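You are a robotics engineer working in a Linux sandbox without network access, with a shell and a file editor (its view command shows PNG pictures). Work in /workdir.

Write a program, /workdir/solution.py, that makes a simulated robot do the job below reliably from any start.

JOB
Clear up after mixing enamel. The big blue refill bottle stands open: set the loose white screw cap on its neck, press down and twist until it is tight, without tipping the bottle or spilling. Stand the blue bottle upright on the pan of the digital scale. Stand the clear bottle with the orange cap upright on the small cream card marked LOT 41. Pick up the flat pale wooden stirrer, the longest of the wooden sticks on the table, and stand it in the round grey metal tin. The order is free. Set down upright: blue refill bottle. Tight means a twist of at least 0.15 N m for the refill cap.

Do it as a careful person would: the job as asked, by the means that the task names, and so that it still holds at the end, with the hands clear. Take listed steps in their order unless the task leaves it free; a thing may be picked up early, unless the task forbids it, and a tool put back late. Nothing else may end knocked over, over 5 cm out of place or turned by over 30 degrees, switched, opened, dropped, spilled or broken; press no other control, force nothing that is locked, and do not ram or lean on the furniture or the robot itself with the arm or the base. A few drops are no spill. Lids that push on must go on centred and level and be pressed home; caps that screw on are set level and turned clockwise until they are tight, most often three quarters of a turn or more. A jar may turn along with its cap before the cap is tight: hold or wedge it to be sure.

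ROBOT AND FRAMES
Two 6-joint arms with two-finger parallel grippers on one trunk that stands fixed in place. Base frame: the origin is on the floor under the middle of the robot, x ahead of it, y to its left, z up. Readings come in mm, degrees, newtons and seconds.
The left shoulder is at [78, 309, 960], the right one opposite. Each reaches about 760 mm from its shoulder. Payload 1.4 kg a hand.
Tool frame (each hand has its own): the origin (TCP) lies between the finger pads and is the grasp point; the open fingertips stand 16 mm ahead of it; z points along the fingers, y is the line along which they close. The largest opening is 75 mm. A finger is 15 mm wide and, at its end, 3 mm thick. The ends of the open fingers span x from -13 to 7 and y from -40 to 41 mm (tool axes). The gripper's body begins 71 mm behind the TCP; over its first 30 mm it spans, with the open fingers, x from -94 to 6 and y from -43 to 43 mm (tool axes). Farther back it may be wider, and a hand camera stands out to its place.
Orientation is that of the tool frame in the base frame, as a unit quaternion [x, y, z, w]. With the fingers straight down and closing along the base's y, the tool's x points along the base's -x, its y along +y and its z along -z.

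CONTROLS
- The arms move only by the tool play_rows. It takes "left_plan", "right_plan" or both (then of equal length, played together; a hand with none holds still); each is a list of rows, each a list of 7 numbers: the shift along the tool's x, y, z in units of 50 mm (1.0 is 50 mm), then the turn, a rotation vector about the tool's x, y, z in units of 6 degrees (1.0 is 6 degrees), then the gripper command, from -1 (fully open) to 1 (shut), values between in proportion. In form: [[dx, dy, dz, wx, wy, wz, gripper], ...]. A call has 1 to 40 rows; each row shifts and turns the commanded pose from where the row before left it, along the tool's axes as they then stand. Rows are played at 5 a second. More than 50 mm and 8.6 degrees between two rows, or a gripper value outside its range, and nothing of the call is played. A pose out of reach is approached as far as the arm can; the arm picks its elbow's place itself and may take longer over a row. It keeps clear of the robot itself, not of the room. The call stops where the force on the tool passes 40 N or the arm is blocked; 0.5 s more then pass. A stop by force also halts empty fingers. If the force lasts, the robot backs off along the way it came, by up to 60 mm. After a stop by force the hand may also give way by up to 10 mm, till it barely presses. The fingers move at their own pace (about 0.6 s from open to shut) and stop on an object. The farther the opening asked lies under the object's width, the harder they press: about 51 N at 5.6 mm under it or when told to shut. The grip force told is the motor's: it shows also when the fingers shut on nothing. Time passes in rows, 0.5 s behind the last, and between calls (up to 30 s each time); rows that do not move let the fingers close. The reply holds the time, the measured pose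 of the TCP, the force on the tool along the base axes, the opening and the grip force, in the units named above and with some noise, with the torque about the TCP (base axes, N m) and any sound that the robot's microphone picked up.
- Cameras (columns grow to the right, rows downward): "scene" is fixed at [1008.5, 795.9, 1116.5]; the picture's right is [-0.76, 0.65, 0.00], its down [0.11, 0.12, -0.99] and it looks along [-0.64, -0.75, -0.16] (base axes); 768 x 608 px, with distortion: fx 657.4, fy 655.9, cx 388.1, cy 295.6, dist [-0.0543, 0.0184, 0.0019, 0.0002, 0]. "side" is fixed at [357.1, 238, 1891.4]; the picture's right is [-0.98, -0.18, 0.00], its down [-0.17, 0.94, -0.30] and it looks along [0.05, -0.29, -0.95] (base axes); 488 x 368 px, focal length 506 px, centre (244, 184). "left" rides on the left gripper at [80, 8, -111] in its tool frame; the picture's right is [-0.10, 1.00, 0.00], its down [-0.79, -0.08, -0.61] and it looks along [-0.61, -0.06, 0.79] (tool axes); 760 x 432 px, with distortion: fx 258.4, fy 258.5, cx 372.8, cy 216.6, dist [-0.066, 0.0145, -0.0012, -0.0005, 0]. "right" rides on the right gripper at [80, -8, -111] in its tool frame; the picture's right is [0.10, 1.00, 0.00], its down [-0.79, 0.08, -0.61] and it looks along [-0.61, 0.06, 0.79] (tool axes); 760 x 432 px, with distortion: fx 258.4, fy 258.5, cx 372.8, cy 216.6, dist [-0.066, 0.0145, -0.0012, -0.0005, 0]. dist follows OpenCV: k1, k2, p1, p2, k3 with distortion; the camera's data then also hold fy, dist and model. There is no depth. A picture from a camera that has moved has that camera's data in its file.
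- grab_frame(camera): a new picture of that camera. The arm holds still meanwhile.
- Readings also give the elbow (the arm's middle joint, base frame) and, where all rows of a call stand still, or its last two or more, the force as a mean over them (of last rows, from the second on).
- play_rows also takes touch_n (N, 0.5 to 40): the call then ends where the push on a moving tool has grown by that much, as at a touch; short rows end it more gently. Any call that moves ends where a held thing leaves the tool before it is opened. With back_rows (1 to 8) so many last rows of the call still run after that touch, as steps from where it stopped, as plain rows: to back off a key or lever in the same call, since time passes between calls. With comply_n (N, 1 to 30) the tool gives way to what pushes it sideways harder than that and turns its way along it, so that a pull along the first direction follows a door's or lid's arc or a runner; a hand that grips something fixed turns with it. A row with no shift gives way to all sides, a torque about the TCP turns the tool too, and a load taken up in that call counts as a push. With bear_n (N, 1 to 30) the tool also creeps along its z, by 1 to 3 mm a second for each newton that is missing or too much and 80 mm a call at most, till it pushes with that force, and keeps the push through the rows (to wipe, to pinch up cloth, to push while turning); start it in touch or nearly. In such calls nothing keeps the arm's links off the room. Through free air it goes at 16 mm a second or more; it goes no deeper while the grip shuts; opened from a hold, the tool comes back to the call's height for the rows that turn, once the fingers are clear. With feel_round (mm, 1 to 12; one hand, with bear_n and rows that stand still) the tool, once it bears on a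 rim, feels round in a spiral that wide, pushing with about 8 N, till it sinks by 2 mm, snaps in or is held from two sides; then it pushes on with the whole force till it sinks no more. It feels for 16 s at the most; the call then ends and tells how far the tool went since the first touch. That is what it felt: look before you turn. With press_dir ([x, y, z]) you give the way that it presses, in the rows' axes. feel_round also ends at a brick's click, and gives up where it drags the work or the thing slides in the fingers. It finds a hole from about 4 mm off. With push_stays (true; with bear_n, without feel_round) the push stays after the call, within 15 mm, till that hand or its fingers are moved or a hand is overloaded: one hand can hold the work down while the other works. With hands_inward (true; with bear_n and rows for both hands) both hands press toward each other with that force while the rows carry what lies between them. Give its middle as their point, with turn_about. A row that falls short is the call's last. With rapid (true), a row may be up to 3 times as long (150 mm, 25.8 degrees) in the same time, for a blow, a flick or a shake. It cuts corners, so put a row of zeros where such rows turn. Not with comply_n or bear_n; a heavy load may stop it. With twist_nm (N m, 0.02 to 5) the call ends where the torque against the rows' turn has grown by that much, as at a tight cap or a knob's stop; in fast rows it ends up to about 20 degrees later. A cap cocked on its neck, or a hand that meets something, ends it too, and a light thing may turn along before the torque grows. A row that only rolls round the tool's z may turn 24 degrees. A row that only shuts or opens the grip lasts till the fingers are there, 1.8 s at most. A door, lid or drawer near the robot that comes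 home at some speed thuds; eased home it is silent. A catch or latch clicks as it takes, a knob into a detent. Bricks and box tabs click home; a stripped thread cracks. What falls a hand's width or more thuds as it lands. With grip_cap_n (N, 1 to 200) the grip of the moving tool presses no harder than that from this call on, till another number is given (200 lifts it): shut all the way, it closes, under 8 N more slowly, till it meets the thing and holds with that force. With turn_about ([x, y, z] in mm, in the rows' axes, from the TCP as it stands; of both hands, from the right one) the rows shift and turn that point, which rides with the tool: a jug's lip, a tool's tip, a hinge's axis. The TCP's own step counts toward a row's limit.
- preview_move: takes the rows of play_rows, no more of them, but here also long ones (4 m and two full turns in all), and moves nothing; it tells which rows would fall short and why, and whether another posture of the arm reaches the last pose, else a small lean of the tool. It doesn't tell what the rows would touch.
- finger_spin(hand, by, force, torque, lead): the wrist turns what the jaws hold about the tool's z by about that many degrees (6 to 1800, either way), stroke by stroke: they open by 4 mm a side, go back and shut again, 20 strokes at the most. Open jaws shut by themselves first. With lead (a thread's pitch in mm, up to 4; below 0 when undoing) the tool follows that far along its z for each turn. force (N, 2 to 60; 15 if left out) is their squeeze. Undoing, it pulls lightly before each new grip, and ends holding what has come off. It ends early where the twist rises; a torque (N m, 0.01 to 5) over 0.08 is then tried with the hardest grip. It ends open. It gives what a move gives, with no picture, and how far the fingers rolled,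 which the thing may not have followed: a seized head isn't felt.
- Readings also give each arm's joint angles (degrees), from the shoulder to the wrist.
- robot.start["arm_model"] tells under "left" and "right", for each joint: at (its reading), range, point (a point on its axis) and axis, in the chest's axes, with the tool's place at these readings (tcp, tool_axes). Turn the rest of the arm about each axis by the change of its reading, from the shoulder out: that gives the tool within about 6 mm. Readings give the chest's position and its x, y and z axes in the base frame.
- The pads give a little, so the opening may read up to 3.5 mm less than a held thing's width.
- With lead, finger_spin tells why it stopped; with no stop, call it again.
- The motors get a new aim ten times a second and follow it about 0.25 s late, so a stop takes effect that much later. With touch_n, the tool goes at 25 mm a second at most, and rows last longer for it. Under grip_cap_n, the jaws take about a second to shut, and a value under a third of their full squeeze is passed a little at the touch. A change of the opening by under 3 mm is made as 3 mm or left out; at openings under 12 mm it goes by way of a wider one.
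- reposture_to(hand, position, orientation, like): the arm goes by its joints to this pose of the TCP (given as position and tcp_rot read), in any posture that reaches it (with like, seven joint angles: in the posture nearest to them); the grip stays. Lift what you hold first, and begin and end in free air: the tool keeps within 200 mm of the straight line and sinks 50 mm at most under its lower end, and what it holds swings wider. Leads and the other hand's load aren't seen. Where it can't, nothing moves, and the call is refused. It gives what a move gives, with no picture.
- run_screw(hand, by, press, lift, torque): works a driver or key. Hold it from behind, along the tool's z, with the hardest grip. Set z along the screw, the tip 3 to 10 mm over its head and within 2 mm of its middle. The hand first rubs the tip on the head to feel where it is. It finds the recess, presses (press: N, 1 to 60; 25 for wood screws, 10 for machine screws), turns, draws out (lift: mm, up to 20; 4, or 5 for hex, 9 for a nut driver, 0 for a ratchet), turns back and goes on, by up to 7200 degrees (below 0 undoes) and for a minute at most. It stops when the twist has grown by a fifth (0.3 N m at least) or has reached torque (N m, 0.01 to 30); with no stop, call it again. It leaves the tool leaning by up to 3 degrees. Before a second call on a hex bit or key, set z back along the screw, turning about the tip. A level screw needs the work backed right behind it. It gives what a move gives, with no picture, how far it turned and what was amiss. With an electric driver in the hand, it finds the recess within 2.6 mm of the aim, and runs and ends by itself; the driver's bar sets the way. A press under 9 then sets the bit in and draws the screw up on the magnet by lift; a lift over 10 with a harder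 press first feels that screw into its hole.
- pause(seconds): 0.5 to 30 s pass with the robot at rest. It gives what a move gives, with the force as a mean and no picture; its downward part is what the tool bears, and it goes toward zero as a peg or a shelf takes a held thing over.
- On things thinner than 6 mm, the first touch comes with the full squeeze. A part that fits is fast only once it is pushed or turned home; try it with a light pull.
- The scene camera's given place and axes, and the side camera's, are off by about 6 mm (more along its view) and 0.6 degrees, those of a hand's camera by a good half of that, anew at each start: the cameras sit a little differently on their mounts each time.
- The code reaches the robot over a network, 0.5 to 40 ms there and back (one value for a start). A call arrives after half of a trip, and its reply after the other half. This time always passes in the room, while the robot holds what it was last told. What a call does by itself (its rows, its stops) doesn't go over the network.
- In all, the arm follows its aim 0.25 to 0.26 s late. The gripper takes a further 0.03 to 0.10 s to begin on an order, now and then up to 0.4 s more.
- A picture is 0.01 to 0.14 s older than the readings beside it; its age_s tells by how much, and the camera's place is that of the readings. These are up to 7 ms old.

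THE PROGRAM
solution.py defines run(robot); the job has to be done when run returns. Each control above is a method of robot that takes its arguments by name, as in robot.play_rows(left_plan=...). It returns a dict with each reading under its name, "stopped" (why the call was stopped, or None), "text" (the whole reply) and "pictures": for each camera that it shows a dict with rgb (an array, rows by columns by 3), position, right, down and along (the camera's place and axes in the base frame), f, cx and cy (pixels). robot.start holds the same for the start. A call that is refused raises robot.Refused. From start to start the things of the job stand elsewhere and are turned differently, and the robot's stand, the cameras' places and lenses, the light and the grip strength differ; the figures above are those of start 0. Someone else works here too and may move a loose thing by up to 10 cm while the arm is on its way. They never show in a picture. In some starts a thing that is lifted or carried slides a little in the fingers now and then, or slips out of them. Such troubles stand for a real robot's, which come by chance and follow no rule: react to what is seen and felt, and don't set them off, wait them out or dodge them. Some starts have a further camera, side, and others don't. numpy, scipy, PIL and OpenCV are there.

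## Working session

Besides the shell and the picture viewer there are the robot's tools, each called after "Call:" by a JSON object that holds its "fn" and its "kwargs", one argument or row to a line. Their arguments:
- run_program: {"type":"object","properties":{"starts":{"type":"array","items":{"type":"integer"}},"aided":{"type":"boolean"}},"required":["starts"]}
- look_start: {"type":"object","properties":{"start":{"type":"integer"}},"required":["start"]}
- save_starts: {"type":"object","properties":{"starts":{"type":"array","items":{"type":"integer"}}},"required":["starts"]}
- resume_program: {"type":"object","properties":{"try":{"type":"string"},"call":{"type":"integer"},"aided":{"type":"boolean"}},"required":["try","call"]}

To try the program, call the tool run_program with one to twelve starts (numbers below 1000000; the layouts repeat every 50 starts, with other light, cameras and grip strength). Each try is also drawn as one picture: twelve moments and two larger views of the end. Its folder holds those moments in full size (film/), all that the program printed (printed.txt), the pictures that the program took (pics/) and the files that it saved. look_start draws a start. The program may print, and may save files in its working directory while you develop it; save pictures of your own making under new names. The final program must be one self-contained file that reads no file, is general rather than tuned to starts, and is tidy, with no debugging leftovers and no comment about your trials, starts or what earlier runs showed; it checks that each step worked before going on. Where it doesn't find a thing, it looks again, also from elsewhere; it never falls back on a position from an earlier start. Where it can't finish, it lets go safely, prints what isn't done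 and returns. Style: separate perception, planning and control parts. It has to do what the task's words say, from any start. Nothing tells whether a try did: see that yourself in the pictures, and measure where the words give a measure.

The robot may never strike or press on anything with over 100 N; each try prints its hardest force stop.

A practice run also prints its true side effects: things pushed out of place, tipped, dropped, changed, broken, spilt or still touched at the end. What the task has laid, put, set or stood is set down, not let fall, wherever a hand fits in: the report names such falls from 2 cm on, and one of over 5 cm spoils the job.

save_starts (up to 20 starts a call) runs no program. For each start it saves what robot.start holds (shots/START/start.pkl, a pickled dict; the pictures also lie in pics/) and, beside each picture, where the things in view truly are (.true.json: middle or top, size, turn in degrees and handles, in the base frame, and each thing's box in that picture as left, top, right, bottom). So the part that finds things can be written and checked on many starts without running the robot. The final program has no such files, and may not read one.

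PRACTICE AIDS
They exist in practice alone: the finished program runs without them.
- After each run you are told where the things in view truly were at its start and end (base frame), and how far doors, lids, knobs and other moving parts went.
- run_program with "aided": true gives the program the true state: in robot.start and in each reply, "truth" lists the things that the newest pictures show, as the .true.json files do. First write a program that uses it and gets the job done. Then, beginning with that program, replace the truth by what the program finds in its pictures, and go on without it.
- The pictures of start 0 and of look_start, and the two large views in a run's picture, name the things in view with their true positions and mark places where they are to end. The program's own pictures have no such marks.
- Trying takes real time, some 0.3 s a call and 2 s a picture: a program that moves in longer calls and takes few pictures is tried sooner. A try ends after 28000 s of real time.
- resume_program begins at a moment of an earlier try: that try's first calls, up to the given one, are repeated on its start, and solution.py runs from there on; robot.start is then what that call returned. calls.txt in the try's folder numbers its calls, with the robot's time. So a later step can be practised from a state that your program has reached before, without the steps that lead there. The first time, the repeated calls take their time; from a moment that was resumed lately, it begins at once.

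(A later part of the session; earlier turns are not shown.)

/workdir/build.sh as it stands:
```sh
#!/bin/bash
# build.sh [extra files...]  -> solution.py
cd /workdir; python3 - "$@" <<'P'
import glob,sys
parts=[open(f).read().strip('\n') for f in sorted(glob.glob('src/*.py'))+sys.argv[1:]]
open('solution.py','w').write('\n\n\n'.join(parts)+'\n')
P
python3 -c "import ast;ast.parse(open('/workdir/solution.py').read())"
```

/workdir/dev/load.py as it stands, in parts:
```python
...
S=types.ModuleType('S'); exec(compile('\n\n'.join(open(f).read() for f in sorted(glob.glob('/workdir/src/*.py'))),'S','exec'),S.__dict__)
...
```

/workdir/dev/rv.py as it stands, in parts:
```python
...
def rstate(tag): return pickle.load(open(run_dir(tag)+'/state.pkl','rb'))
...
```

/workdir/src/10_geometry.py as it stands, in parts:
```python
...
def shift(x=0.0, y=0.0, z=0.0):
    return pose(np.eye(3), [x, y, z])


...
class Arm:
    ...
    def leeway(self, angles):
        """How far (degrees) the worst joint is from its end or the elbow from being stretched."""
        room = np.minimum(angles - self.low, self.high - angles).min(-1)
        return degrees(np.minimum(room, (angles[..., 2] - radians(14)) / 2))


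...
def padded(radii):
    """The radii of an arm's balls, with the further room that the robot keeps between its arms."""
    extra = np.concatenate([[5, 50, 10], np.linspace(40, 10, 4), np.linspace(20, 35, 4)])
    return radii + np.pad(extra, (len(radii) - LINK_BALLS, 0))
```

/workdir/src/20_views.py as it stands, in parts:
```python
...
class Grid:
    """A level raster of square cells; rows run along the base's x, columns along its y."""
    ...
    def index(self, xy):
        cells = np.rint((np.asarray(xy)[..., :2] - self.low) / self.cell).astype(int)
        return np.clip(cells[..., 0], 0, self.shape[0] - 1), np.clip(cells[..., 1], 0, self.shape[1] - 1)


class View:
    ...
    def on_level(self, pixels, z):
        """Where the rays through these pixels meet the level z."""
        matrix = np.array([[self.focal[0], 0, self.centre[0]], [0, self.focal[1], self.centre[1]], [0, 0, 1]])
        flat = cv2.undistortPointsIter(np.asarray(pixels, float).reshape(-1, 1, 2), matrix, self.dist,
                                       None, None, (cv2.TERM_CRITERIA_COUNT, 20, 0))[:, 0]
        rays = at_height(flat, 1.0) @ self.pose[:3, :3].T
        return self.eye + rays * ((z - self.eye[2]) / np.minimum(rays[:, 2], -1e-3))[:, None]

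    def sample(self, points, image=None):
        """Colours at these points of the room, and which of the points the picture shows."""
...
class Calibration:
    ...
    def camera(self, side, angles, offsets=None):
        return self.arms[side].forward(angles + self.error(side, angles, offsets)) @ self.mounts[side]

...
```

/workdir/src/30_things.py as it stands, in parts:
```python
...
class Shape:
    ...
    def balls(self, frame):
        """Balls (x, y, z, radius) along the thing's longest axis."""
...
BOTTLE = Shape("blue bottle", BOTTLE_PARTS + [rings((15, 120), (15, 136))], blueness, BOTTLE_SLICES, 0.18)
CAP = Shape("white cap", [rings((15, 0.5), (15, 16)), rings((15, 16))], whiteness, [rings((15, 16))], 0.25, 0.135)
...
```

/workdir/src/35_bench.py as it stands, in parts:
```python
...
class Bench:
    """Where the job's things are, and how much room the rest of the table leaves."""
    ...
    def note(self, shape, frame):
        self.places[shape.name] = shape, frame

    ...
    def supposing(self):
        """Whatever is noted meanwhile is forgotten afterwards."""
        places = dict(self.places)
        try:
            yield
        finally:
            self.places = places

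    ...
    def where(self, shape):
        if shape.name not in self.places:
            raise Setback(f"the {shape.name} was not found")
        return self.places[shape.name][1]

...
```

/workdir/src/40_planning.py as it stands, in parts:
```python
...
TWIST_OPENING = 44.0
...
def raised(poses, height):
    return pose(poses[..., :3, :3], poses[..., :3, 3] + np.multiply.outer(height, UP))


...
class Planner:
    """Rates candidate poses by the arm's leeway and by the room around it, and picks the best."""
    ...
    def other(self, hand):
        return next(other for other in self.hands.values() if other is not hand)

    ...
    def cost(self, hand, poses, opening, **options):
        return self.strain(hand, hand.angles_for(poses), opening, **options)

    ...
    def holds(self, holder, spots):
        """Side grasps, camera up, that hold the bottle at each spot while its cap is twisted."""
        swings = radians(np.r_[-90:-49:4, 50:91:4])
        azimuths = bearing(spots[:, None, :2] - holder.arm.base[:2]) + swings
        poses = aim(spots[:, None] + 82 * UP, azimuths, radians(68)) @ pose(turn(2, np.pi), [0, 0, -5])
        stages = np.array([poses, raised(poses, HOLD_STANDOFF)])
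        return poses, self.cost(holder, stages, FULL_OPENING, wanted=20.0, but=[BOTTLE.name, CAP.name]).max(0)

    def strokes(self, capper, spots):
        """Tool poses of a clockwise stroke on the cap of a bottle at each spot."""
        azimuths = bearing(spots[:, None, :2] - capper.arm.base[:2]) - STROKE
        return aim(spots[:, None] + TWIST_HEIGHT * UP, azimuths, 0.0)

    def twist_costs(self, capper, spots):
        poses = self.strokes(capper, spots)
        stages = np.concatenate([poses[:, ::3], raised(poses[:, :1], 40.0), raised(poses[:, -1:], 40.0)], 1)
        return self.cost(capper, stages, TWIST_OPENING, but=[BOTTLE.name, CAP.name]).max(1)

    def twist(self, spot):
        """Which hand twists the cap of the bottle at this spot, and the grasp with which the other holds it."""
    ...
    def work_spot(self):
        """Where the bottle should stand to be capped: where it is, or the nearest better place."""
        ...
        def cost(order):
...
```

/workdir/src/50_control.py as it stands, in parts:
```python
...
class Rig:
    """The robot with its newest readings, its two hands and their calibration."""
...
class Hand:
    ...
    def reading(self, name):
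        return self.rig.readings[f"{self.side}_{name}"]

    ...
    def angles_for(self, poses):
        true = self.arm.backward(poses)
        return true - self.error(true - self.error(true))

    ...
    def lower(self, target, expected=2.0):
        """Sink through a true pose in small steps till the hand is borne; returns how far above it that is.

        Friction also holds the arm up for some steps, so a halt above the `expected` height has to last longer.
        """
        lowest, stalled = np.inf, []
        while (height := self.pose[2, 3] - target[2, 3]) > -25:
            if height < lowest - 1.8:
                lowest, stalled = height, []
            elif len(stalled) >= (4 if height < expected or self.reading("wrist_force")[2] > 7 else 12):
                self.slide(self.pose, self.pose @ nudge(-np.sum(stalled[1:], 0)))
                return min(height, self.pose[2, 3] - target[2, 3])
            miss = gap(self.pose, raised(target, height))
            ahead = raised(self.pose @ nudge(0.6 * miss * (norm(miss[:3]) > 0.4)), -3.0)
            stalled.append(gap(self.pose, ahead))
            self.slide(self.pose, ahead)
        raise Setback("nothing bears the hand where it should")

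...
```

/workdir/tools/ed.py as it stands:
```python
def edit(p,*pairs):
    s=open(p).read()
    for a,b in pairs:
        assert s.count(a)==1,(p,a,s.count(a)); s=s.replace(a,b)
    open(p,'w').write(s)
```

```bash
cd /workdir && grep -n "work_spot\|hold_bottle\|> stand blue\|< lower\|> tighten" runs/034_start4502/log.txt | cut -c1-200; grep -n -B8 "! hold_bottle" runs/034_start4502/log.txt | cut -c1-200
```

```text
15: < work_spot = [404.  182.  760.5] 
16: > stand blue bottle f #57 t105 c28
65:   < lower <404.2 181.9 839.8|9.4 -3.3 y161> = -0.31 <404.6 181.6 840.0|9.8 -3.2 y161> F[-1, 1, -2] M[-0.04, -0.04, -0.05] w55.0/30
129:  < lower <402.4 184.6 901.6|9.2 -3.2 y161> 12.00 = 8.27 <403.3 184.3 910.3|9.7 -3.5 y161> F[0, -1, 4] M[0.04, -0.05, 0.06] w28.7/22
158:  < lower <402.0 184.2 901.4|9.2 -3.2 y161> 12.00 = -1.72 <401.0 183.2 900.2|9.1 -3.4 y161> F[-1, 1, 7] M[-0.03, -0.11, -0.06] w28.7/22
164: > tighten_cap #191 t231 c36
165:  > hold_bottle #191 t231 c36
166:  ! hold_bottle no arm finds room to twist the cap
246:   < lower <309.2 -34.4 823.6|1.4 1.8 y-133> = -6.13 <310.7 -34.1 818.0|1.8 1.9 y-133> F[0, 1, 2] M[-0.05, 0.02, 0.05] w36.1/18
286:   < lower <467.5 -272.8 778.4|32.0 0.2 y-180> = -1.45 <468.6 -272.6 777.6|32.3 0.2 y-179> F[-3, 0, 4] M[-0.06, -0.01, 0.01] w32.0/0
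335: < work_spot = [ 428.  -130.   760.5] 
336: > stand blue bottle f #318 t397 c47
404:   < lower <427.7 -129.4 839.1|12.5 -26.8 y115> = -1.41 <429.2 -132.4 838.0|13.0 -27.4 y115> F[-6, 7, -3] M[-0.1, 0.0, -0.01] w55.0/24
412: > tighten_cap #406 t472 c51
413:  > hold_bottle #406 t472 c51
428:  < hold_bottle = (right left) 
500: > stand blue bottle f scale #494 t590 c55
560:   < lower <517.3 35.2 859.3|23.8 17.5 y-143> = -1.03 <520.3 38.8 858.9|24.5 18.1 y-143> F[6, 4, 0] M[-0.07, 0.09, -0.02] w54.9/29
158-  < lower <402.0 184.2 901.4|9.2 -3.2 y161> 12.00 = -1.72 <401.0 183.2 900.2|9.1 -3.4 y161> F[-1, 1, 7] M[-0.03, -0.11, -0.06] w28.7/22
159-  > let_go left #187 t228 c35
160-   < open_to 52 = None <400.5 183.8 892.8|9.2 -3.3 y161> F[-2, 1, 1] M[0.01, 0.1, -0.02] w51.7/0
161-   slide <389.0 187.7 956.7|7.6 -2.7 y161> F[-1, 1, -3] M[-0.03, -0.01, -0.02] w51.7/0 
162-  look left v37 
163-  look right v38 
164- > tighten_cap #191 t231 c36
165-  > hold_bottle #191 t231 c36
166:  ! hold_bottle no arm finds room to twist the cap
```

```bash
cd /workdir && cat > dev/pl.py <<'E'
import sys; sys.path.insert(0,'/workdir/dev')
from rv import *
SHAPES={k:v for k,v in S.__dict__.items() if isinstance(v,Shape)}
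def planner(run,call):
    D=rstate(run); St=D['states'][call]
    class R: start=D['start']
    rig=Rig(R); rig.calibration.__dict__.update(D['cal']); rig.calibration.offsets=St['offsets']
    for s,h in rig.hands.items():
        h.arm.stand=D['stands'][s]; h.command,n,h.held=St['hands'][s]; h.shape=SHAPES.get(n)
    b=Bench.__new__(Bench); b.__dict__.update(D['bench']); b.grid=Grid(*b.EXTENT,b.CELL); b.places={k:(SHAPES[n],f) for k,(n,f) in St['places'].items()}
    return Planner(rig.hands,b)
E
cat > /tmp/t.py <<'E'
import sys; sys.path.insert(0,'dev')
from pl import *
p=planner('034_start4502',191); print(p.bench.where(BOTTLE)[:3,3])
for spot in (p.bench.where(BOTTLE)[:3,3],np.array([404,182,760.5])):
  for capper in p.hands.values():
    holder=p.other(capper)
    (poses,),(costs,)=p.holds(holder,spot[None]); t=p.twist_costs(capper,spot[None])
    centres, radii = capper.balls(capper.angles_for(p.strokes(capper, spot[None])[0]), TWIST_OPENING)
    beside = centres.reshape(-1, 3), np.tile(padded(radii), len(centres))
    c2=p.cost(holder, poses, 56, wanted=15.0, but=[BOTTLE.name, CAP.name], beside=beside)
    print(capper.side,t,costs,c2,holder.arm.leeway(holder.angles_for(poses)),holder.arm.leeway(holder.angles_for(raised(poses,80))),sep='\n')
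E
python3 /tmp/t.py
```

```text
[405.3 183.  760.5]
left
[0.]
[ inf  inf  inf  inf  inf  inf  inf  inf  inf  inf  inf  inf  inf  inf  inf 16.5  inf  inf  inf  inf  inf  inf]
[inf inf inf inf inf inf 3.  3.8 inf inf inf inf inf inf inf inf inf inf inf inf inf inf]
[-52.1 -41.2 -29.5 -22.  -16.3 -10.6   3.6   2.3  -6.5 -14.2 -20.9 -23.3 -17.   -9.6  -1.    8.8  -7.9 -13.7 -19.7 -25.6 -38.1 -49.9]
[-59.3 -48.7 -36.8 -23.6 -17.  -11.3   1.6   1.9  -6.8 -14.5 -21.2 -23.1 -16.8  -9.3  -0.7   7.8  -8.8 -14.6 -20.6 -33.4 -46.3 -57.7]
right
[inf]
[inf inf inf 0.9 0.9 1.6 2.6 1.6 0.9 3.  inf inf 1.6 0.9 0.9 0.9 0.9 0.9 2.4 7.9 inf inf]
[inf 2.2 0.1 0.  0.  0.  0.  0.  0.  1.8 inf inf inf inf inf inf inf inf inf inf inf inf]
[-1.6  5.1 12.5 20.7 20.9 19.5 18.4 18.  16.7  6.1 -3.8 -0.5  9.2 19.6 21.9 22.2 23.1 24.5 22.5 14.1  6.6 -0.2]
[-11.7  -5.5   1.4   9.   17.7  19.4  18.4  18.   16.6   6.   -3.9  -0.7   9.   19.5  21.9  22.2  23.1  19.6  10.7   2.9  -4.1 -10.4]
left
[0.]
[ inf  inf  inf  inf  inf  inf  3.7  4.6  inf  inf  inf  inf  inf  inf  inf 17.2  inf  inf  inf  inf  inf  inf]
[inf inf inf inf inf inf 2.6 3.7 inf inf inf inf inf inf inf inf inf inf inf inf inf inf]
[-51.7 -40.9 -28.8 -21.7 -16.  -10.3   4.3   2.4  -6.4 -14.1 -20.9 -23.2 -16.9  -9.5  -0.9   8.9  -7.6 -13.4 -19.4 -25.3 -37.8 -49.5]
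[-59.  -48.5 -36.6 -23.3 -16.7 -11.    2.5   2.1  -6.7 -14.4 -21.1 -23.  -16.7  -9.3  -0.6   8.4  -8.5 -14.3 -20.3 -33.1 -46.  -57.4]
right
[inf]
[inf inf inf 0.9 0.9 1.2 2.6 1.6 0.9 2.9 inf inf 1.5 0.9 0.9 0.9 0.9 0.9 1.5 6.4 inf inf]
[inf 2.2 0.1 0.  0.  0.  0.  0.  0.  1.7 inf inf inf inf inf inf inf inf inf inf inf inf]
[-1.5  5.2 12.5 20.7 20.9 19.5 18.5 18.  16.9  6.3 -3.7 -0.4  9.4 19.8 21.9 22.2 23.1 24.5 22.6 14.2  6.7 -0.1]
[-11.6  -5.4   1.4   9.   17.6  19.5  18.5  18.   16.8   6.2  -3.7  -0.5   9.2  19.6  21.9  22.2  23.1  19.5  10.7   3.   -4.  -10.3]
```

```bash
cd /workdir && cat > /tmp/e.py <<'E'
import sys; sys.path.insert(0,'tools')
from ed import edit
edit('src/50_control.py',
('''            if height < lowest - 1.8:
                lowest, stalled = height, []
            elif len(stalled) >= (4 if height < expected or self.reading("wrist_force")[2] > 7 else 12):
''','''            push = self.reading("wrist_force")[2]
            if height < lowest - 1.8 and push < 10:
                lowest, stalled = height, []
            elif len(stalled) >= (2 if push > 12 else 4 if push > 7 or height < expected else 12):
'''))
E
python3 /tmp/e.py; cat > /tmp/t.py <<'E'
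import sys; sys.path.insert(0,'dev')
from pl import *
old=Planner.strain
def new(self, hand, angles, opening, wanted=25.0, **o):
    return old(self,hand,angles,opening,wanted,**o)+np.maximum(5-hand.arm.leeway(angles),0)**2
for d in sorted(glob.glob('runs/03[234]*')):
    run=d[5:]; k=min(rstate(run)['states']); p=planner(run,k); out=[]
    for f in (old,new):
        Planner.strain=f; s=p.work_spot()
        with p.bench.supposing():
            p.bench.note(BOTTLE,shift(*s)); c,h,cost=p.twist(s); ho=p.other(c)
            lw=ho.arm.leeway(ho.angles_for(np.array([h,raised(h,80)]))).min(); lc=c.arm.leeway(c.angles_for(p.strokes(c,s[None])[0])).min()
            Planner.strain=old; cc=p.twist(s)[2]
        out.append('%s %s c%.1f lw%.1f/%.1f'%(s[:2].round(),c.side,cc,lw,lc))
    print(run,p.bench.where(BOTTLE)[:2,3].round(),' -> '.join(out))
E
python3 /tmp/t.py
```

```text
032_start2028 [459. 312.] [380. 182.] left c16.0 lw6.6/24.7 -> [380. 182.] left c16.0 lw6.6/24.7
032_start2636 [355. 201.] [404. 158.] left c1.0 lw11.7/21.7 -> [404. 158.] left c1.0 lw11.7/21.7
032_start2737 [494. 218.] [404. 134.] left c0.9 lw13.5/19.5 -> [404. 134.] left c0.9 lw13.5/19.5
032_start2838 [366. 242.] [404. 110.] left c0.9 lw12.7/23.9 -> [404. 110.] left c0.9 lw12.7/23.9
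032_start2939 [473. 208.] [404. 110.] left c0.9 lw12.7/22.2 -> [404. 110.] left c0.9 lw12.7/22.2
032_start3040 [428. 259.] [404. 158.] left c1.0 lw11.8/20.2 -> [404. 158.] left c1.0 lw11.8/20.2
032_start3141 [405. 328.] [404. 134.] left c0.9 lw14.6/20.1 -> [404. 134.] left c0.9 lw14.6/20.1
032_start3242 [411. 223.] [404. 158.] left c1.0 lw12.0/19.2 -> [404. 158.] left c1.0 lw12.0/19.2
033_start3343 [458. 186.] [404. 134.] left c1.0 lw12.1/23.0 -> [404. 134.] left c1.0 lw12.1/23.0
033_start3444 [420. 256.] [404. 182.] left c7.9 lw2.2/23.3 -> [380. 182.] left c15.8 lw6.6/25.8
033_start3545 [567. 178.] [404. 134.] left c1.0 lw15.1/17.0 -> [404. 134.] left c1.0 lw15.1/17.0
033_start3646 [366. 218.] [404. 134.] left c1.2 lw11.2/23.8 -> [404. 134.] left c1.2 lw11.2/23.8
033_start3748 [392. 101.] [392. 101.] left c1.0 lw20.8/17.1 -> [392. 101.] left c1.0 lw20.8/17.1
033_start3849 [539. 224.] [404. 134.] left c3.1 lw9.2/12.1 -> [404. 134.] left c3.1 lw9.2/12.1
034_start3950 [443. 133.] [443. 133.] left c2.1 lw9.8/12.4 -> [443. 133.] left c2.1 lw9.8/12.4
034_start4051 [393. -96.] [393. -96.] right c1.0 lw14.2/15.8 -> [393. -96.] right c1.0 lw14.2/15.8
034_start4155 [381. 113.] [381. 113.] left c2.5 lw7.3/24.0 -> [381. 113.] left c2.5 lw7.3/24.0
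034_start4264 [328. 182.] [404. 182.] left c4.2 lw4.9/20.5 -> [404. 182.] left c4.2 lw4.9/20.5
034_start4379 [ 395. -120.] [ 395. -120.] right c1.0 lw13.6/16.8 -> [ 395. -120.] right c1.0 lw13.6/16.8
034_start4493 [451. 183.] [404. 134.] left c1.3 lw11.0/22.4 -> [404. 134.] left c1.3 lw11.0/22.4
034_start4502 [345. 125.] [404. 182.] left c6.1 lw2.7/18.9 -> [404. 182.] left c6.1 lw2.7/18.9
034_start4657 [441. 311.] [404. 182.] left c6.7 lw2.3/25.0 -> [380. 182.] left c15.2 lw8.3/27.4
```

```bash
cd /workdir && ./build.sh && python3 - <<'E'
import ast,re,collections
src=open('solution.py').read(); t=ast.parse(src)
names=collections.Counter(re.findall(r'[A-Za-z_]\w*',src))
defs=set()
for n in ast.walk(t):
    if isinstance(n,(ast.FunctionDef,ast.ClassDef)): defs.add(n.name)
    if isinstance(n,ast.Name) and isinstance(n.ctx,ast.Store): defs.add(n.id)
    if isinstance(n,ast.Attribute) and isinstance(n.ctx,ast.Store): defs.add(n.attr)
    if isinstance(n,(ast.Import,ast.ImportFrom)): defs|={a.asname or a.name for a in n.names}
print([d for d in defs if names[d]<2])
for f in ast.walk(t):
    if isinstance(f,ast.FunctionDef):
        used={n.id for n in ast.walk(f) if isinstance(n,ast.Name) and isinstance(n.ctx,ast.Load)}
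        st={n.id for n in ast.walk(f) if isinstance(n,ast.Name) and isinstance(n.ctx,ast.Store)}|{a.arg for a in f.args.args}
        u=st-used-{'_','self'}
        if u: print(f.name,u)
E
grep -n "clutter\b" src/*.py | head; cat src/00_head.py; sed -n 1,24p src/10_geometry.py
```

```text
['on_level']
creaminess {'blue'}
src/35_bench.py:74:    def map_clutter(self):
src/35_bench.py:75:        """Turn the heights, less what the things found explain, into distances to the clutter."""
src/35_bench.py:85:        self.clutter = heights
src/35_bench.py:132:        """How far points are from the clutter and from the things, but for those named."""
src/60_scout.py:38:        bench.map_clutter()
"""Clear up after mixing enamel: cap the refill bottle and put it, the hardener and the stirrer away.

The file has four parts: geometry, perception, planning and control.
"""
import copy
import re
from collections import namedtuple
from contextlib import contextmanager, suppress
from functools import cached_property
from itertools import chain, cycle, permutations, product

import cv2
import numpy as np
from numpy import degrees, radians
from numpy.linalg import norm
from scipy import ndimage
from scipy.optimize import least_squares
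from scipy.spatial import cKDTree
from scipy.spatial.distance import cdist
from scipy.spatial.transform import Rotation

SIDES = ("left", "right")
UP = np.array([0.0, 0.0, 1.0])
FULL_OPENING = 75.0
TABLE_GUESS = 760.0
LINK_BALLS = 11
```

```bash
cd /workdir && cat src/20_views.py
```

```text
# ======================================================================================
# Perception: pictures, and the true poses of the cameras that took them
# ======================================================================================

class Grid:
    """A level raster of square cells; rows run along the base's x, columns along its y."""

    def __init__(self, low, high, cell):
        self.low, self.cell = np.asarray(low, float), cell
        self.shape = tuple(np.ceil((np.asarray(high) - self.low) / cell).astype(int))

    def points(self):
        return self.xy(np.stack(np.indices(self.shape), -1))

    def xy(self, index):
        return self.low + np.asarray(index) * self.cell

    def filled(self, corners):
        """Ones on the cells within the convex hull of these points."""
        cells = np.rint((corners[:, 1::-1] - self.low[::-1]) / self.cell * 16).astype(np.int32)
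        return cv2.fillConvexPoly(np.zeros(self.shape, np.float32), cv2.convexHull(cells), 1.0, shift=4)

    def index(self, xy):
        cells = np.rint((np.asarray(xy)[..., :2] - self.low) / self.cell).astype(int)
        return np.clip(cells[..., 0], 0, self.shape[0] - 1), np.clip(cells[..., 1], 0, self.shape[1] - 1)


class View:
    """One picture with its camera; `pose` starts as told and is corrected later."""

    def __init__(self, picture, side=None, angles=None):
        self.rgb = np.ascontiguousarray(picture["rgb"])
        axes = np.array([picture["right"], picture["down"], picture["along"]]).T
        self.told = pose(Rotation.from_matrix(axes).as_matrix(), picture["position"])
        self.pose = self.told
        self.focal = np.array([picture["f"], picture.get("fy", picture["f"])])
        self.centre = np.array([picture["cx"], picture["cy"]])
        self.dist = np.array(picture.get("dist", np.zeros(5)), float)
        self.side, self.angles = side, angles
        self.open = np.full(self.rgb.shape[:2], 255, np.uint8)

    def tinted(self, tint):
        """The smoothed picture as a function of its three colours."""
        return tint(*cv2.split(cv2.GaussianBlur(self.rgb.astype(np.float32), (0, 0), 0.7))).astype(np.float32)

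    @cached_property
    def log_colours(self):
        return self.tinted(lambda *colours: np.log(np.dstack(colours) + 40))

    @property
    def eye(self):
        return self.pose[:3, 3]

    def project(self, points):
        local = place(inverse(self.pose), points)
        xy = local[..., :2] / np.maximum(local[..., 2:], 1e-3)
        x, y = xy[..., 0], xy[..., 1]
        k1, k2, p1, p2, k3 = self.dist
        r2 = np.minimum(x * x + y * y, 4.0)
        skew = np.stack([2 * p1 * x * y + p2 * (r2 + 2 * x * x), p1 * (r2 + 2 * y * y) + 2 * p2 * x * y], -1)
        skew[r2 >= 4.0] = 0
        pixels = (xy * (1 + r2 * (k1 + r2 * (k2 + r2 * k3)))[..., None] + skew) * self.focal + self.centre
        return np.clip(pixels, -3000, 3000).astype(np.float32)

    def on_level(self, pixels, z):
        """Where the rays through these pixels meet the level z."""
        matrix = np.array([[self.focal[0], 0, self.centre[0]], [0, self.focal[1], self.centre[1]], [0, 0, 1]])
        flat = cv2.undistortPointsIter(np.asarray(pixels, float).reshape(-1, 1, 2), matrix, self.dist,
                                       None, None, (cv2.TERM_CRITERIA_COUNT, 20, 0))[:, 0]
        rays = at_height(flat, 1.0) @ self.pose[:3, :3].T
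        return self.eye + rays * ((z - self.eye[2]) / np.minimum(rays[:, 2], -1e-3))[:, None]

    def sample(self, points, image=None):
        """Colours at these points of the room, and which of the points the picture shows."""
        pixels = self.project(points)
        flat = pixels.reshape(-1, 2)
        padded = np.resize(flat, (-(-len(flat) // 1024), 1024, 2))
        image = self.rgb if image is None else image
        values = cv2.remap(image, padded, None, cv2.INTER_LINEAR, borderMode=cv2.BORDER_REPLICATE)
        shown = cv2.remap(self.open, padded, None, cv2.INTER_NEAREST).ravel()[:len(flat)] > 0
        values = values.reshape(-1, *image.shape[2:])[:len(flat)]
        return values.reshape(pixels.shape[:-1] + image.shape[2:]), shown.reshape(pixels.shape[:-1])

    def cover(self, corners, margin):
        """Mark a convex body as being in the way."""
        corners = corners[place(inverse(self.pose), corners)[:, 2] > 10]
        if len(corners) > 2:
            outline = cv2.convexHull(np.rint(self.project(corners)).astype(np.int32))
            cv2.fillConvexPoly(self.open, outline, 0)
            cv2.polylines(self.open, [outline], True, 0, 2 * margin)

    def without(self, bodies):
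        """A copy of this view in which these convex bodies are in the way."""
        view = copy.copy(self)
        view.open = self.open.copy()
        for corners in bodies:
            view.cover(corners, 1)
        return view

    def cover_balls(self, centres, radii):
        rim = heading(np.linspace(0, 2 * np.pi, 10, endpoint=False))
        for centre, radius in zip(centres, radii):
            ray = unit(centre - self.eye)
            if ray @ self.pose[:3, 2] > 0.25:
                across = unit(np.cross(ray, self.pose[:3, 0]))
                self.cover(centre + radius * rim @ np.array([across, np.cross(ray, across)]), 1)


class Specks:
    """The specks of the table top that a view shows, taken from a rectified copy of it."""

    CELL = 1.2

    def __init__(self, view, table):
        reach = min(2.0 * (view.eye[2] - table), 750.0) if view.side else np.inf
        low = np.maximum(view.eye[:2] - reach, [-100, -850])
        grid = Grid(low, np.minimum(view.eye[:2] + reach, [950, 850]), self.CELL)
        points = at_height(grid.points(), table)
        grey, shown = view.sample(points, cv2.cvtColor(view.rgb, cv2.COLOR_RGB2GRAY))
        shown &= norm(points[..., :2] - view.eye[:2], axis=-1) < reach
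        shown = cv2.erode(shown.astype(np.uint8), np.ones((7, 7), np.uint8))
        column, row, width, height = cv2.boundingRect(shown)
        self.xy, self.looks = np.zeros((0, 2)), np.zeros((0, 128), np.float32)
        if min(width, height) > 20:
            window = np.s_[row:row + height, column:column + width]
            grey = np.ascontiguousarray(grey[window])
            sift = cv2.SIFT_create(2500, contrastThreshold=0.01)
            spots = {spot.pt: spot for spot in sift.detect(grey, np.ascontiguousarray(shown[window]))}
            for spot in spots.values():
                spot.angle = 0
            if spots:
                spots, self.looks = sift.compute(grey, list(spots.values()))
                self.xy = grid.xy(np.array([spot.pt[::-1] for spot in spots]) + [row, column])
        self.rays = unit(place(inverse(view.pose), at_height(self.xy, table)))

    def shared_with(self, other):
        """Indices of the specks that both show and that lie on one plane."""
        none = np.zeros(0, int), np.zeros(0, int)
        if min(len(self.xy), len(other.xy)) < 20:
            return none
        found = [best for best, second in cv2.BFMatcher().knnMatch(self.looks, other.looks, k=2)
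                 if best.distance < 0.8 * second.distance]
        mine, theirs = np.array([(m.queryIdx, m.trainIdx) for m in found], int).reshape(-1, 2).T
        near = norm(self.xy[mine] - other.xy[theirs], axis=1) < 130
        if near.sum() < 25:
            return none
        mine, theirs = mine[near], theirs[near]
        _, agree = cv2.findHomography(self.xy[mine], other.xy[theirs], cv2.RANSAC, 1.5)
        if agree is None or agree.sum() < 25:
            return none
        return mine[agree.ravel() > 0], theirs[agree.ravel() > 0]


def meet_level(cameras, rays, z):
    rays = (cameras[..., :3, :3] @ rays[..., None])[..., 0]
    return cameras[..., :3, 3] + rays * ((z - cameras[..., 2, 3]) / rays[..., 2])[..., None]


def ray_error(cameras, points, rays):
    """By how much (radians) rays of these cameras miss their points."""
    local = ((points - cameras[..., :3, 3])[..., None, :] @ cameras[..., :3, :3])[..., 0, :]
    return unit(local) - rays


def spread(millimetres, angle):
    return np.array([millimetres] * 3 + [radians(angle)] * 3)


def finger_outline():
    """Points on the open fingers' outline as the hand's camera sees it, with outward normals."""
    z = np.arange(8.0, -45, -2)
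    outer = np.interp(-z, [-7.7, 0.3, 10.3, 15.3, 20.3, 45.3], [2.4, 3.76, 5.5, 6.64, 8.48, 18.95])
    inner = np.interp(-z, [-7.7, 5.3, 30.3], [-0.8, -0.76, 0.1])
    edges = [(8.4, y, h, 0, 1, 0) for y, h in zip(outer, z)] + [(8.4, 1.2, 10.75, 0, 0, 1.3)] * 6
    edges += [(-13.7 + 0.8 * h, y, h, 0, -1, 0) for y, h in zip(inner, z) if h > -27]
    edges = np.array(edges) + [0, FULL_OPENING / 2, 0, 0, 0, 0]
    edges = np.vstack([edges, edges * [1, -1, 1, 1, -1, 1]])
    return edges[:, :3], edges[:, 3:]


def tcp_in_camera(views, mount):
    """Where a hand's TCP lies in its camera's frame, from the open fingers' dark outline."""
    steady = np.median([cv2.cvtColor(view.rgb, cv2.COLOR_RGB2GRAY) for view in views], 0)
    steady = np.log(steady + 10).astype(np.float32)
    points, normals = finger_outline()
    camera = copy.copy(views[0])
    camera.pose, best = mount, np.zeros(3)
    for step, count, width in ((1.5, 9, 1.5), (0.6, 4, 0.8), (0.2, 4, 0.6)):
        shifts = best + np.transpose(combinations(*[np.arange(-count, count + 1) * step] * 3))
        outside, inside = (camera.sample(points + way * normals + shifts[:, None], steady)[0]
                           for way in (width, -width))
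        best = shifts[np.clip(outside - inside, -1, 1).mean(1).argmax()]
    return place(inverse(mount), best)


class Calibration:
    """What the readings miss: joint offsets, camera mounts and the table's exact height.

    The speckled table top is the reference. A survey fixes the unknowns and maps the specks;
    each later picture of a hand is located on that map and refreshes its joint offsets.
    """

    OFFSET_SPREAD = radians([0.4, 0.6, 0.3, 2.5, 2.5, 2.5])
    BASE_SPREAD = np.array([7.0, 7.0, 4.0, *radians([0.4, 1.5, 0.01])])
    USUAL_LEVERS = np.array([0, 400, 280, 0, 0, 0])
    GIVE = radians([0, 0.0008, 0.001, 0.003, 0.002, 0.002])
    SLACK = radians([0, 0, 0, 0.15, 0.2, 0.15])

    def __init__(self, arms, start_views):
        self.arms, self.table = arms, TABLE_GUESS
        self.offsets = {side: np.zeros(6) for side in SIDES}
        self.told_mounts = {view.side: inverse(arms[view.side].forward(view.angles)) @ view.told
                            for view in start_views if view.side}
        self.mounts = dict(self.told_mounts)
        self.general_offsets = dict(self.offsets)
        self.map_points = self.map_looks = None

    def camera(self, side, angles, offsets=None):
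        return self.arms[side].forward(angles + self.error(side, angles, offsets)) @ self.mounts[side]

    def error(self, side, angles, offsets=None):
        """What has to be added to the angles as read: the offsets and the sag under the hand's weight."""
        levers = self.arms[side].levers(angles)
        sag = self.GIVE * (levers - self.USUAL_LEVERS) + self.SLACK * np.tanh(levers / 8)
        return sag + (self.offsets[side] if offsets is None else offsets)

    def fit(self, views):
        """Adjust all unknowns so that the views agree on where the specks lie."""
        specks = [Specks(view, self.table) for view in views]
        ties, mapped = [], [set() for _ in views]
        for a, first in enumerate(specks):
            for b, second in enumerate(specks[:a]):
                mine, theirs = first.shared_with(second)
                mapped[a].update(mine)
                mapped[b].update(theirs)
                for k in np.random.default_rng(0).permutation(len(mine))[:36]:
                    ties.append((a, b, *first.rays[mine[k]], *second.rays[theirs[k]]))
        if any(sum(len(m) > 40 for m, v in zip(mapped, views) if v.side == side) < 3 for side in SIDES):
            raise Setback("the hand cameras show too little of the table to calibrate the arms")
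        ties = np.array(ties)
        first, second = ties[:, 0].astype(int), ties[:, 1].astype(int)
        scale = np.concatenate([[3.0], np.tile(np.r_[self.OFFSET_SPREAD, spread(3.5, 0.35), self.BASE_SPREAD], 2)]
                               + [spread(0.6, 0.15) if view.side else spread(6, 0.6) for view in views])
        told = np.array([view.told for view in views])
        owned = {side: [k for k, view in enumerate(views) if view.side == side] for side in SIDES}
        angles = {side: np.array([views[k].angles for k in owned[side]]) for side in SIDES}
        tcps = {side: tcp_in_camera([views[k] for k in owned[side]], self.told_mounts[side]) for side in SIDES}

        def unpack(x):
            x = x * scale
            cameras = told.copy()
            for side, own in zip(SIDES, x[1:37].reshape(2, 18)):
                self.offsets[side], self.mounts[side] = own[:6], self.told_mounts[side] @ nudge(own[6:12])
                self.arms[side].stand = shift(*self.arms[side].base) @ nudge(own[12:])
                cameras[owned[side]] = self.camera(side, angles[side])
            return TABLE_GUESS + x[0], cameras @ nudge(x[37:].reshape(-1, 6))

        def residuals(x):
            table, cameras = unpack(x)
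            one, two = cameras[first], cameras[second]
            points = (meet_level(one, ties[:, 2:5], table) + meet_level(two, ties[:, 5:8], table)) / 2
            errors = ray_error(one, points, ties[:, 2:5])[:, :2], ray_error(two, points, ties[:, 5:8])[:, :2]
            fingers = [place(self.mounts[side], tcps[side]) / 0.4 for side in SIDES]
            return np.concatenate([errors[0].ravel() / 0.002, errors[1].ravel() / 0.002, *fingers, x])

        x = np.zeros(len(scale))
        for softness in (30.0, 10.0, 3.0, 1.0, 0.5, 0.5, 0.5):
            errors = residuals(x)
            slopes = np.array([(residuals(x + 1e-4 * step) - errors) / 1e-4 for step in np.eye(len(x))])
            weights = 1 / (1 + (errors / softness) ** 2)
            weights[-len(x) - 6:] = 1
            x -= np.linalg.solve((slopes * weights) @ slopes.T, slopes @ (weights * errors))
        self.table, cameras = unpack(x)
        self.general_offsets = dict(self.offsets)
        for view, camera in zip(views, cameras):
            view.pose = camera
        kept = [(k, sorted(mapped[k])) for side in SIDES for k in owned[side] if mapped[k]]
        self.map_points = np.concatenate([meet_level(cameras[k], specks[k].rays[own], self.table) for k, own in kept])
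        self.map_looks = np.concatenate([specks[k].looks[own] for k, own in kept])

    def locate(self, view):
        """Correct a hand's view, and that arm's joint offsets, by the specks that it shows."""
        side, general = view.side, self.general_offsets[view.side]
        view.pose = self.camera(side, view.angles, general)
        specks = Specks(view, self.table)
        mine, theirs = [], []
        for k, near in enumerate(cKDTree(self.map_points[:, :2]).query_ball_point(specks.xy, 14)):
            if near:
                unlike = norm(self.map_looks[near] - specks.looks[k], axis=1)
                if unlike.min() < 210:
                    mine.append(k)
                    theirs.append(near[unlike.argmin()])
        points, rays, scale = self.map_points[theirs], specks.rays[mine], radians(0.4)

        def residuals(x):
            errors = ray_error(self.camera(side, view.angles, general + x * scale), points, rays)
            return np.concatenate([errors[:, :2].ravel() / 0.002, x])

        found = False
        if len(mine) >= 20:
            x = np.zeros(6)
            for softness in (5.0, 1.0):
                fit = least_squares(residuals, x, loss="cauchy", f_scale=softness)
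                x = fit.x
            found = (norm(fit.fun[:-6].reshape(-1, 2), axis=1) < 2).sum() >= 15
        self.offsets[side] = general + x * scale if found else general
        view.pose = self.camera(side, view.angles)
        return found
```

```bash
cd /workdir && grep -H "slipped" runs/*/printed.txt | sed 's/printed.txt:Setback://' | awk '{$NF="";print}' | cut -c6-70; ls -d runs/0[23]*_start* | wc -l
```

```text
031_start2028/ the blue bottle has slipped out of the 
032_start2636/ the blue bottle has slipped out of the 
032_start2939/ the stirrer has slipped out of the 
032_start3040/ the stirrer has slipped out of the 
74
```

```bash
cd /workdir && cat > /tmp/e.py <<'E'
import sys,re; sys.path.insert(0,'tools')
from ed import edit
s=open('src/20_views.py').read()
a=s.index('    def on_level('); b=s.index('    def sample(')
edit('src/20_views.py',(s[a:b],''),('''        view.pose = self.camera(side, view.angles)
        return found
''','''        view.pose = self.camera(side, view.angles)
''') if s.endswith('found\n') else ('''        view.pose = self.camera(side, view.angles)
        return found''','''        view.pose = self.camera(side, view.angles)
'''))
edit('src/35_bench.py',('        self.clutter = heights\n',''))
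edit('src/00_head.py',('''The file has four parts: geometry, perception, planning and control.
''','''The hand cameras first survey the table, which calibrates the arms, finds the things and maps the
clutter. Each step then looks again before it grasps or lets go, and checks its result.
The file has four parts: geometry, perception, planning and control.
'''))
E
python3 /tmp/e.py && ./build.sh dev/hooks.py && grep -c "on_level\|return found$" solution.py; grep -n "return found" solution.py; grep -n -B3 -A3 "push = " solution.py; tail -4 src/20_views.py
```

```text
1
725:    return found
1495-        """
1496-        lowest, stalled = np.inf, []
1497-        while (height := self.pose[2, 3] - target[2, 3]) > -25:
1498:            push = self.reading("wrist_force")[2]
1499-            if height < lowest - 1.8 and push < 10:
1500-                lowest, stalled = height, []
1501-            elif len(stalled) >= (2 if push > 12 else 4 if push > 7 or height < expected else 12):
                x = fit.x
            found = (norm(fit.fun[:-6].reshape(-1, 2), axis=1) < 2).sum() >= 15
        self.offsets[side] = general + x * scale if found else general
        view.pose = self.camera(side, view.angles)
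```

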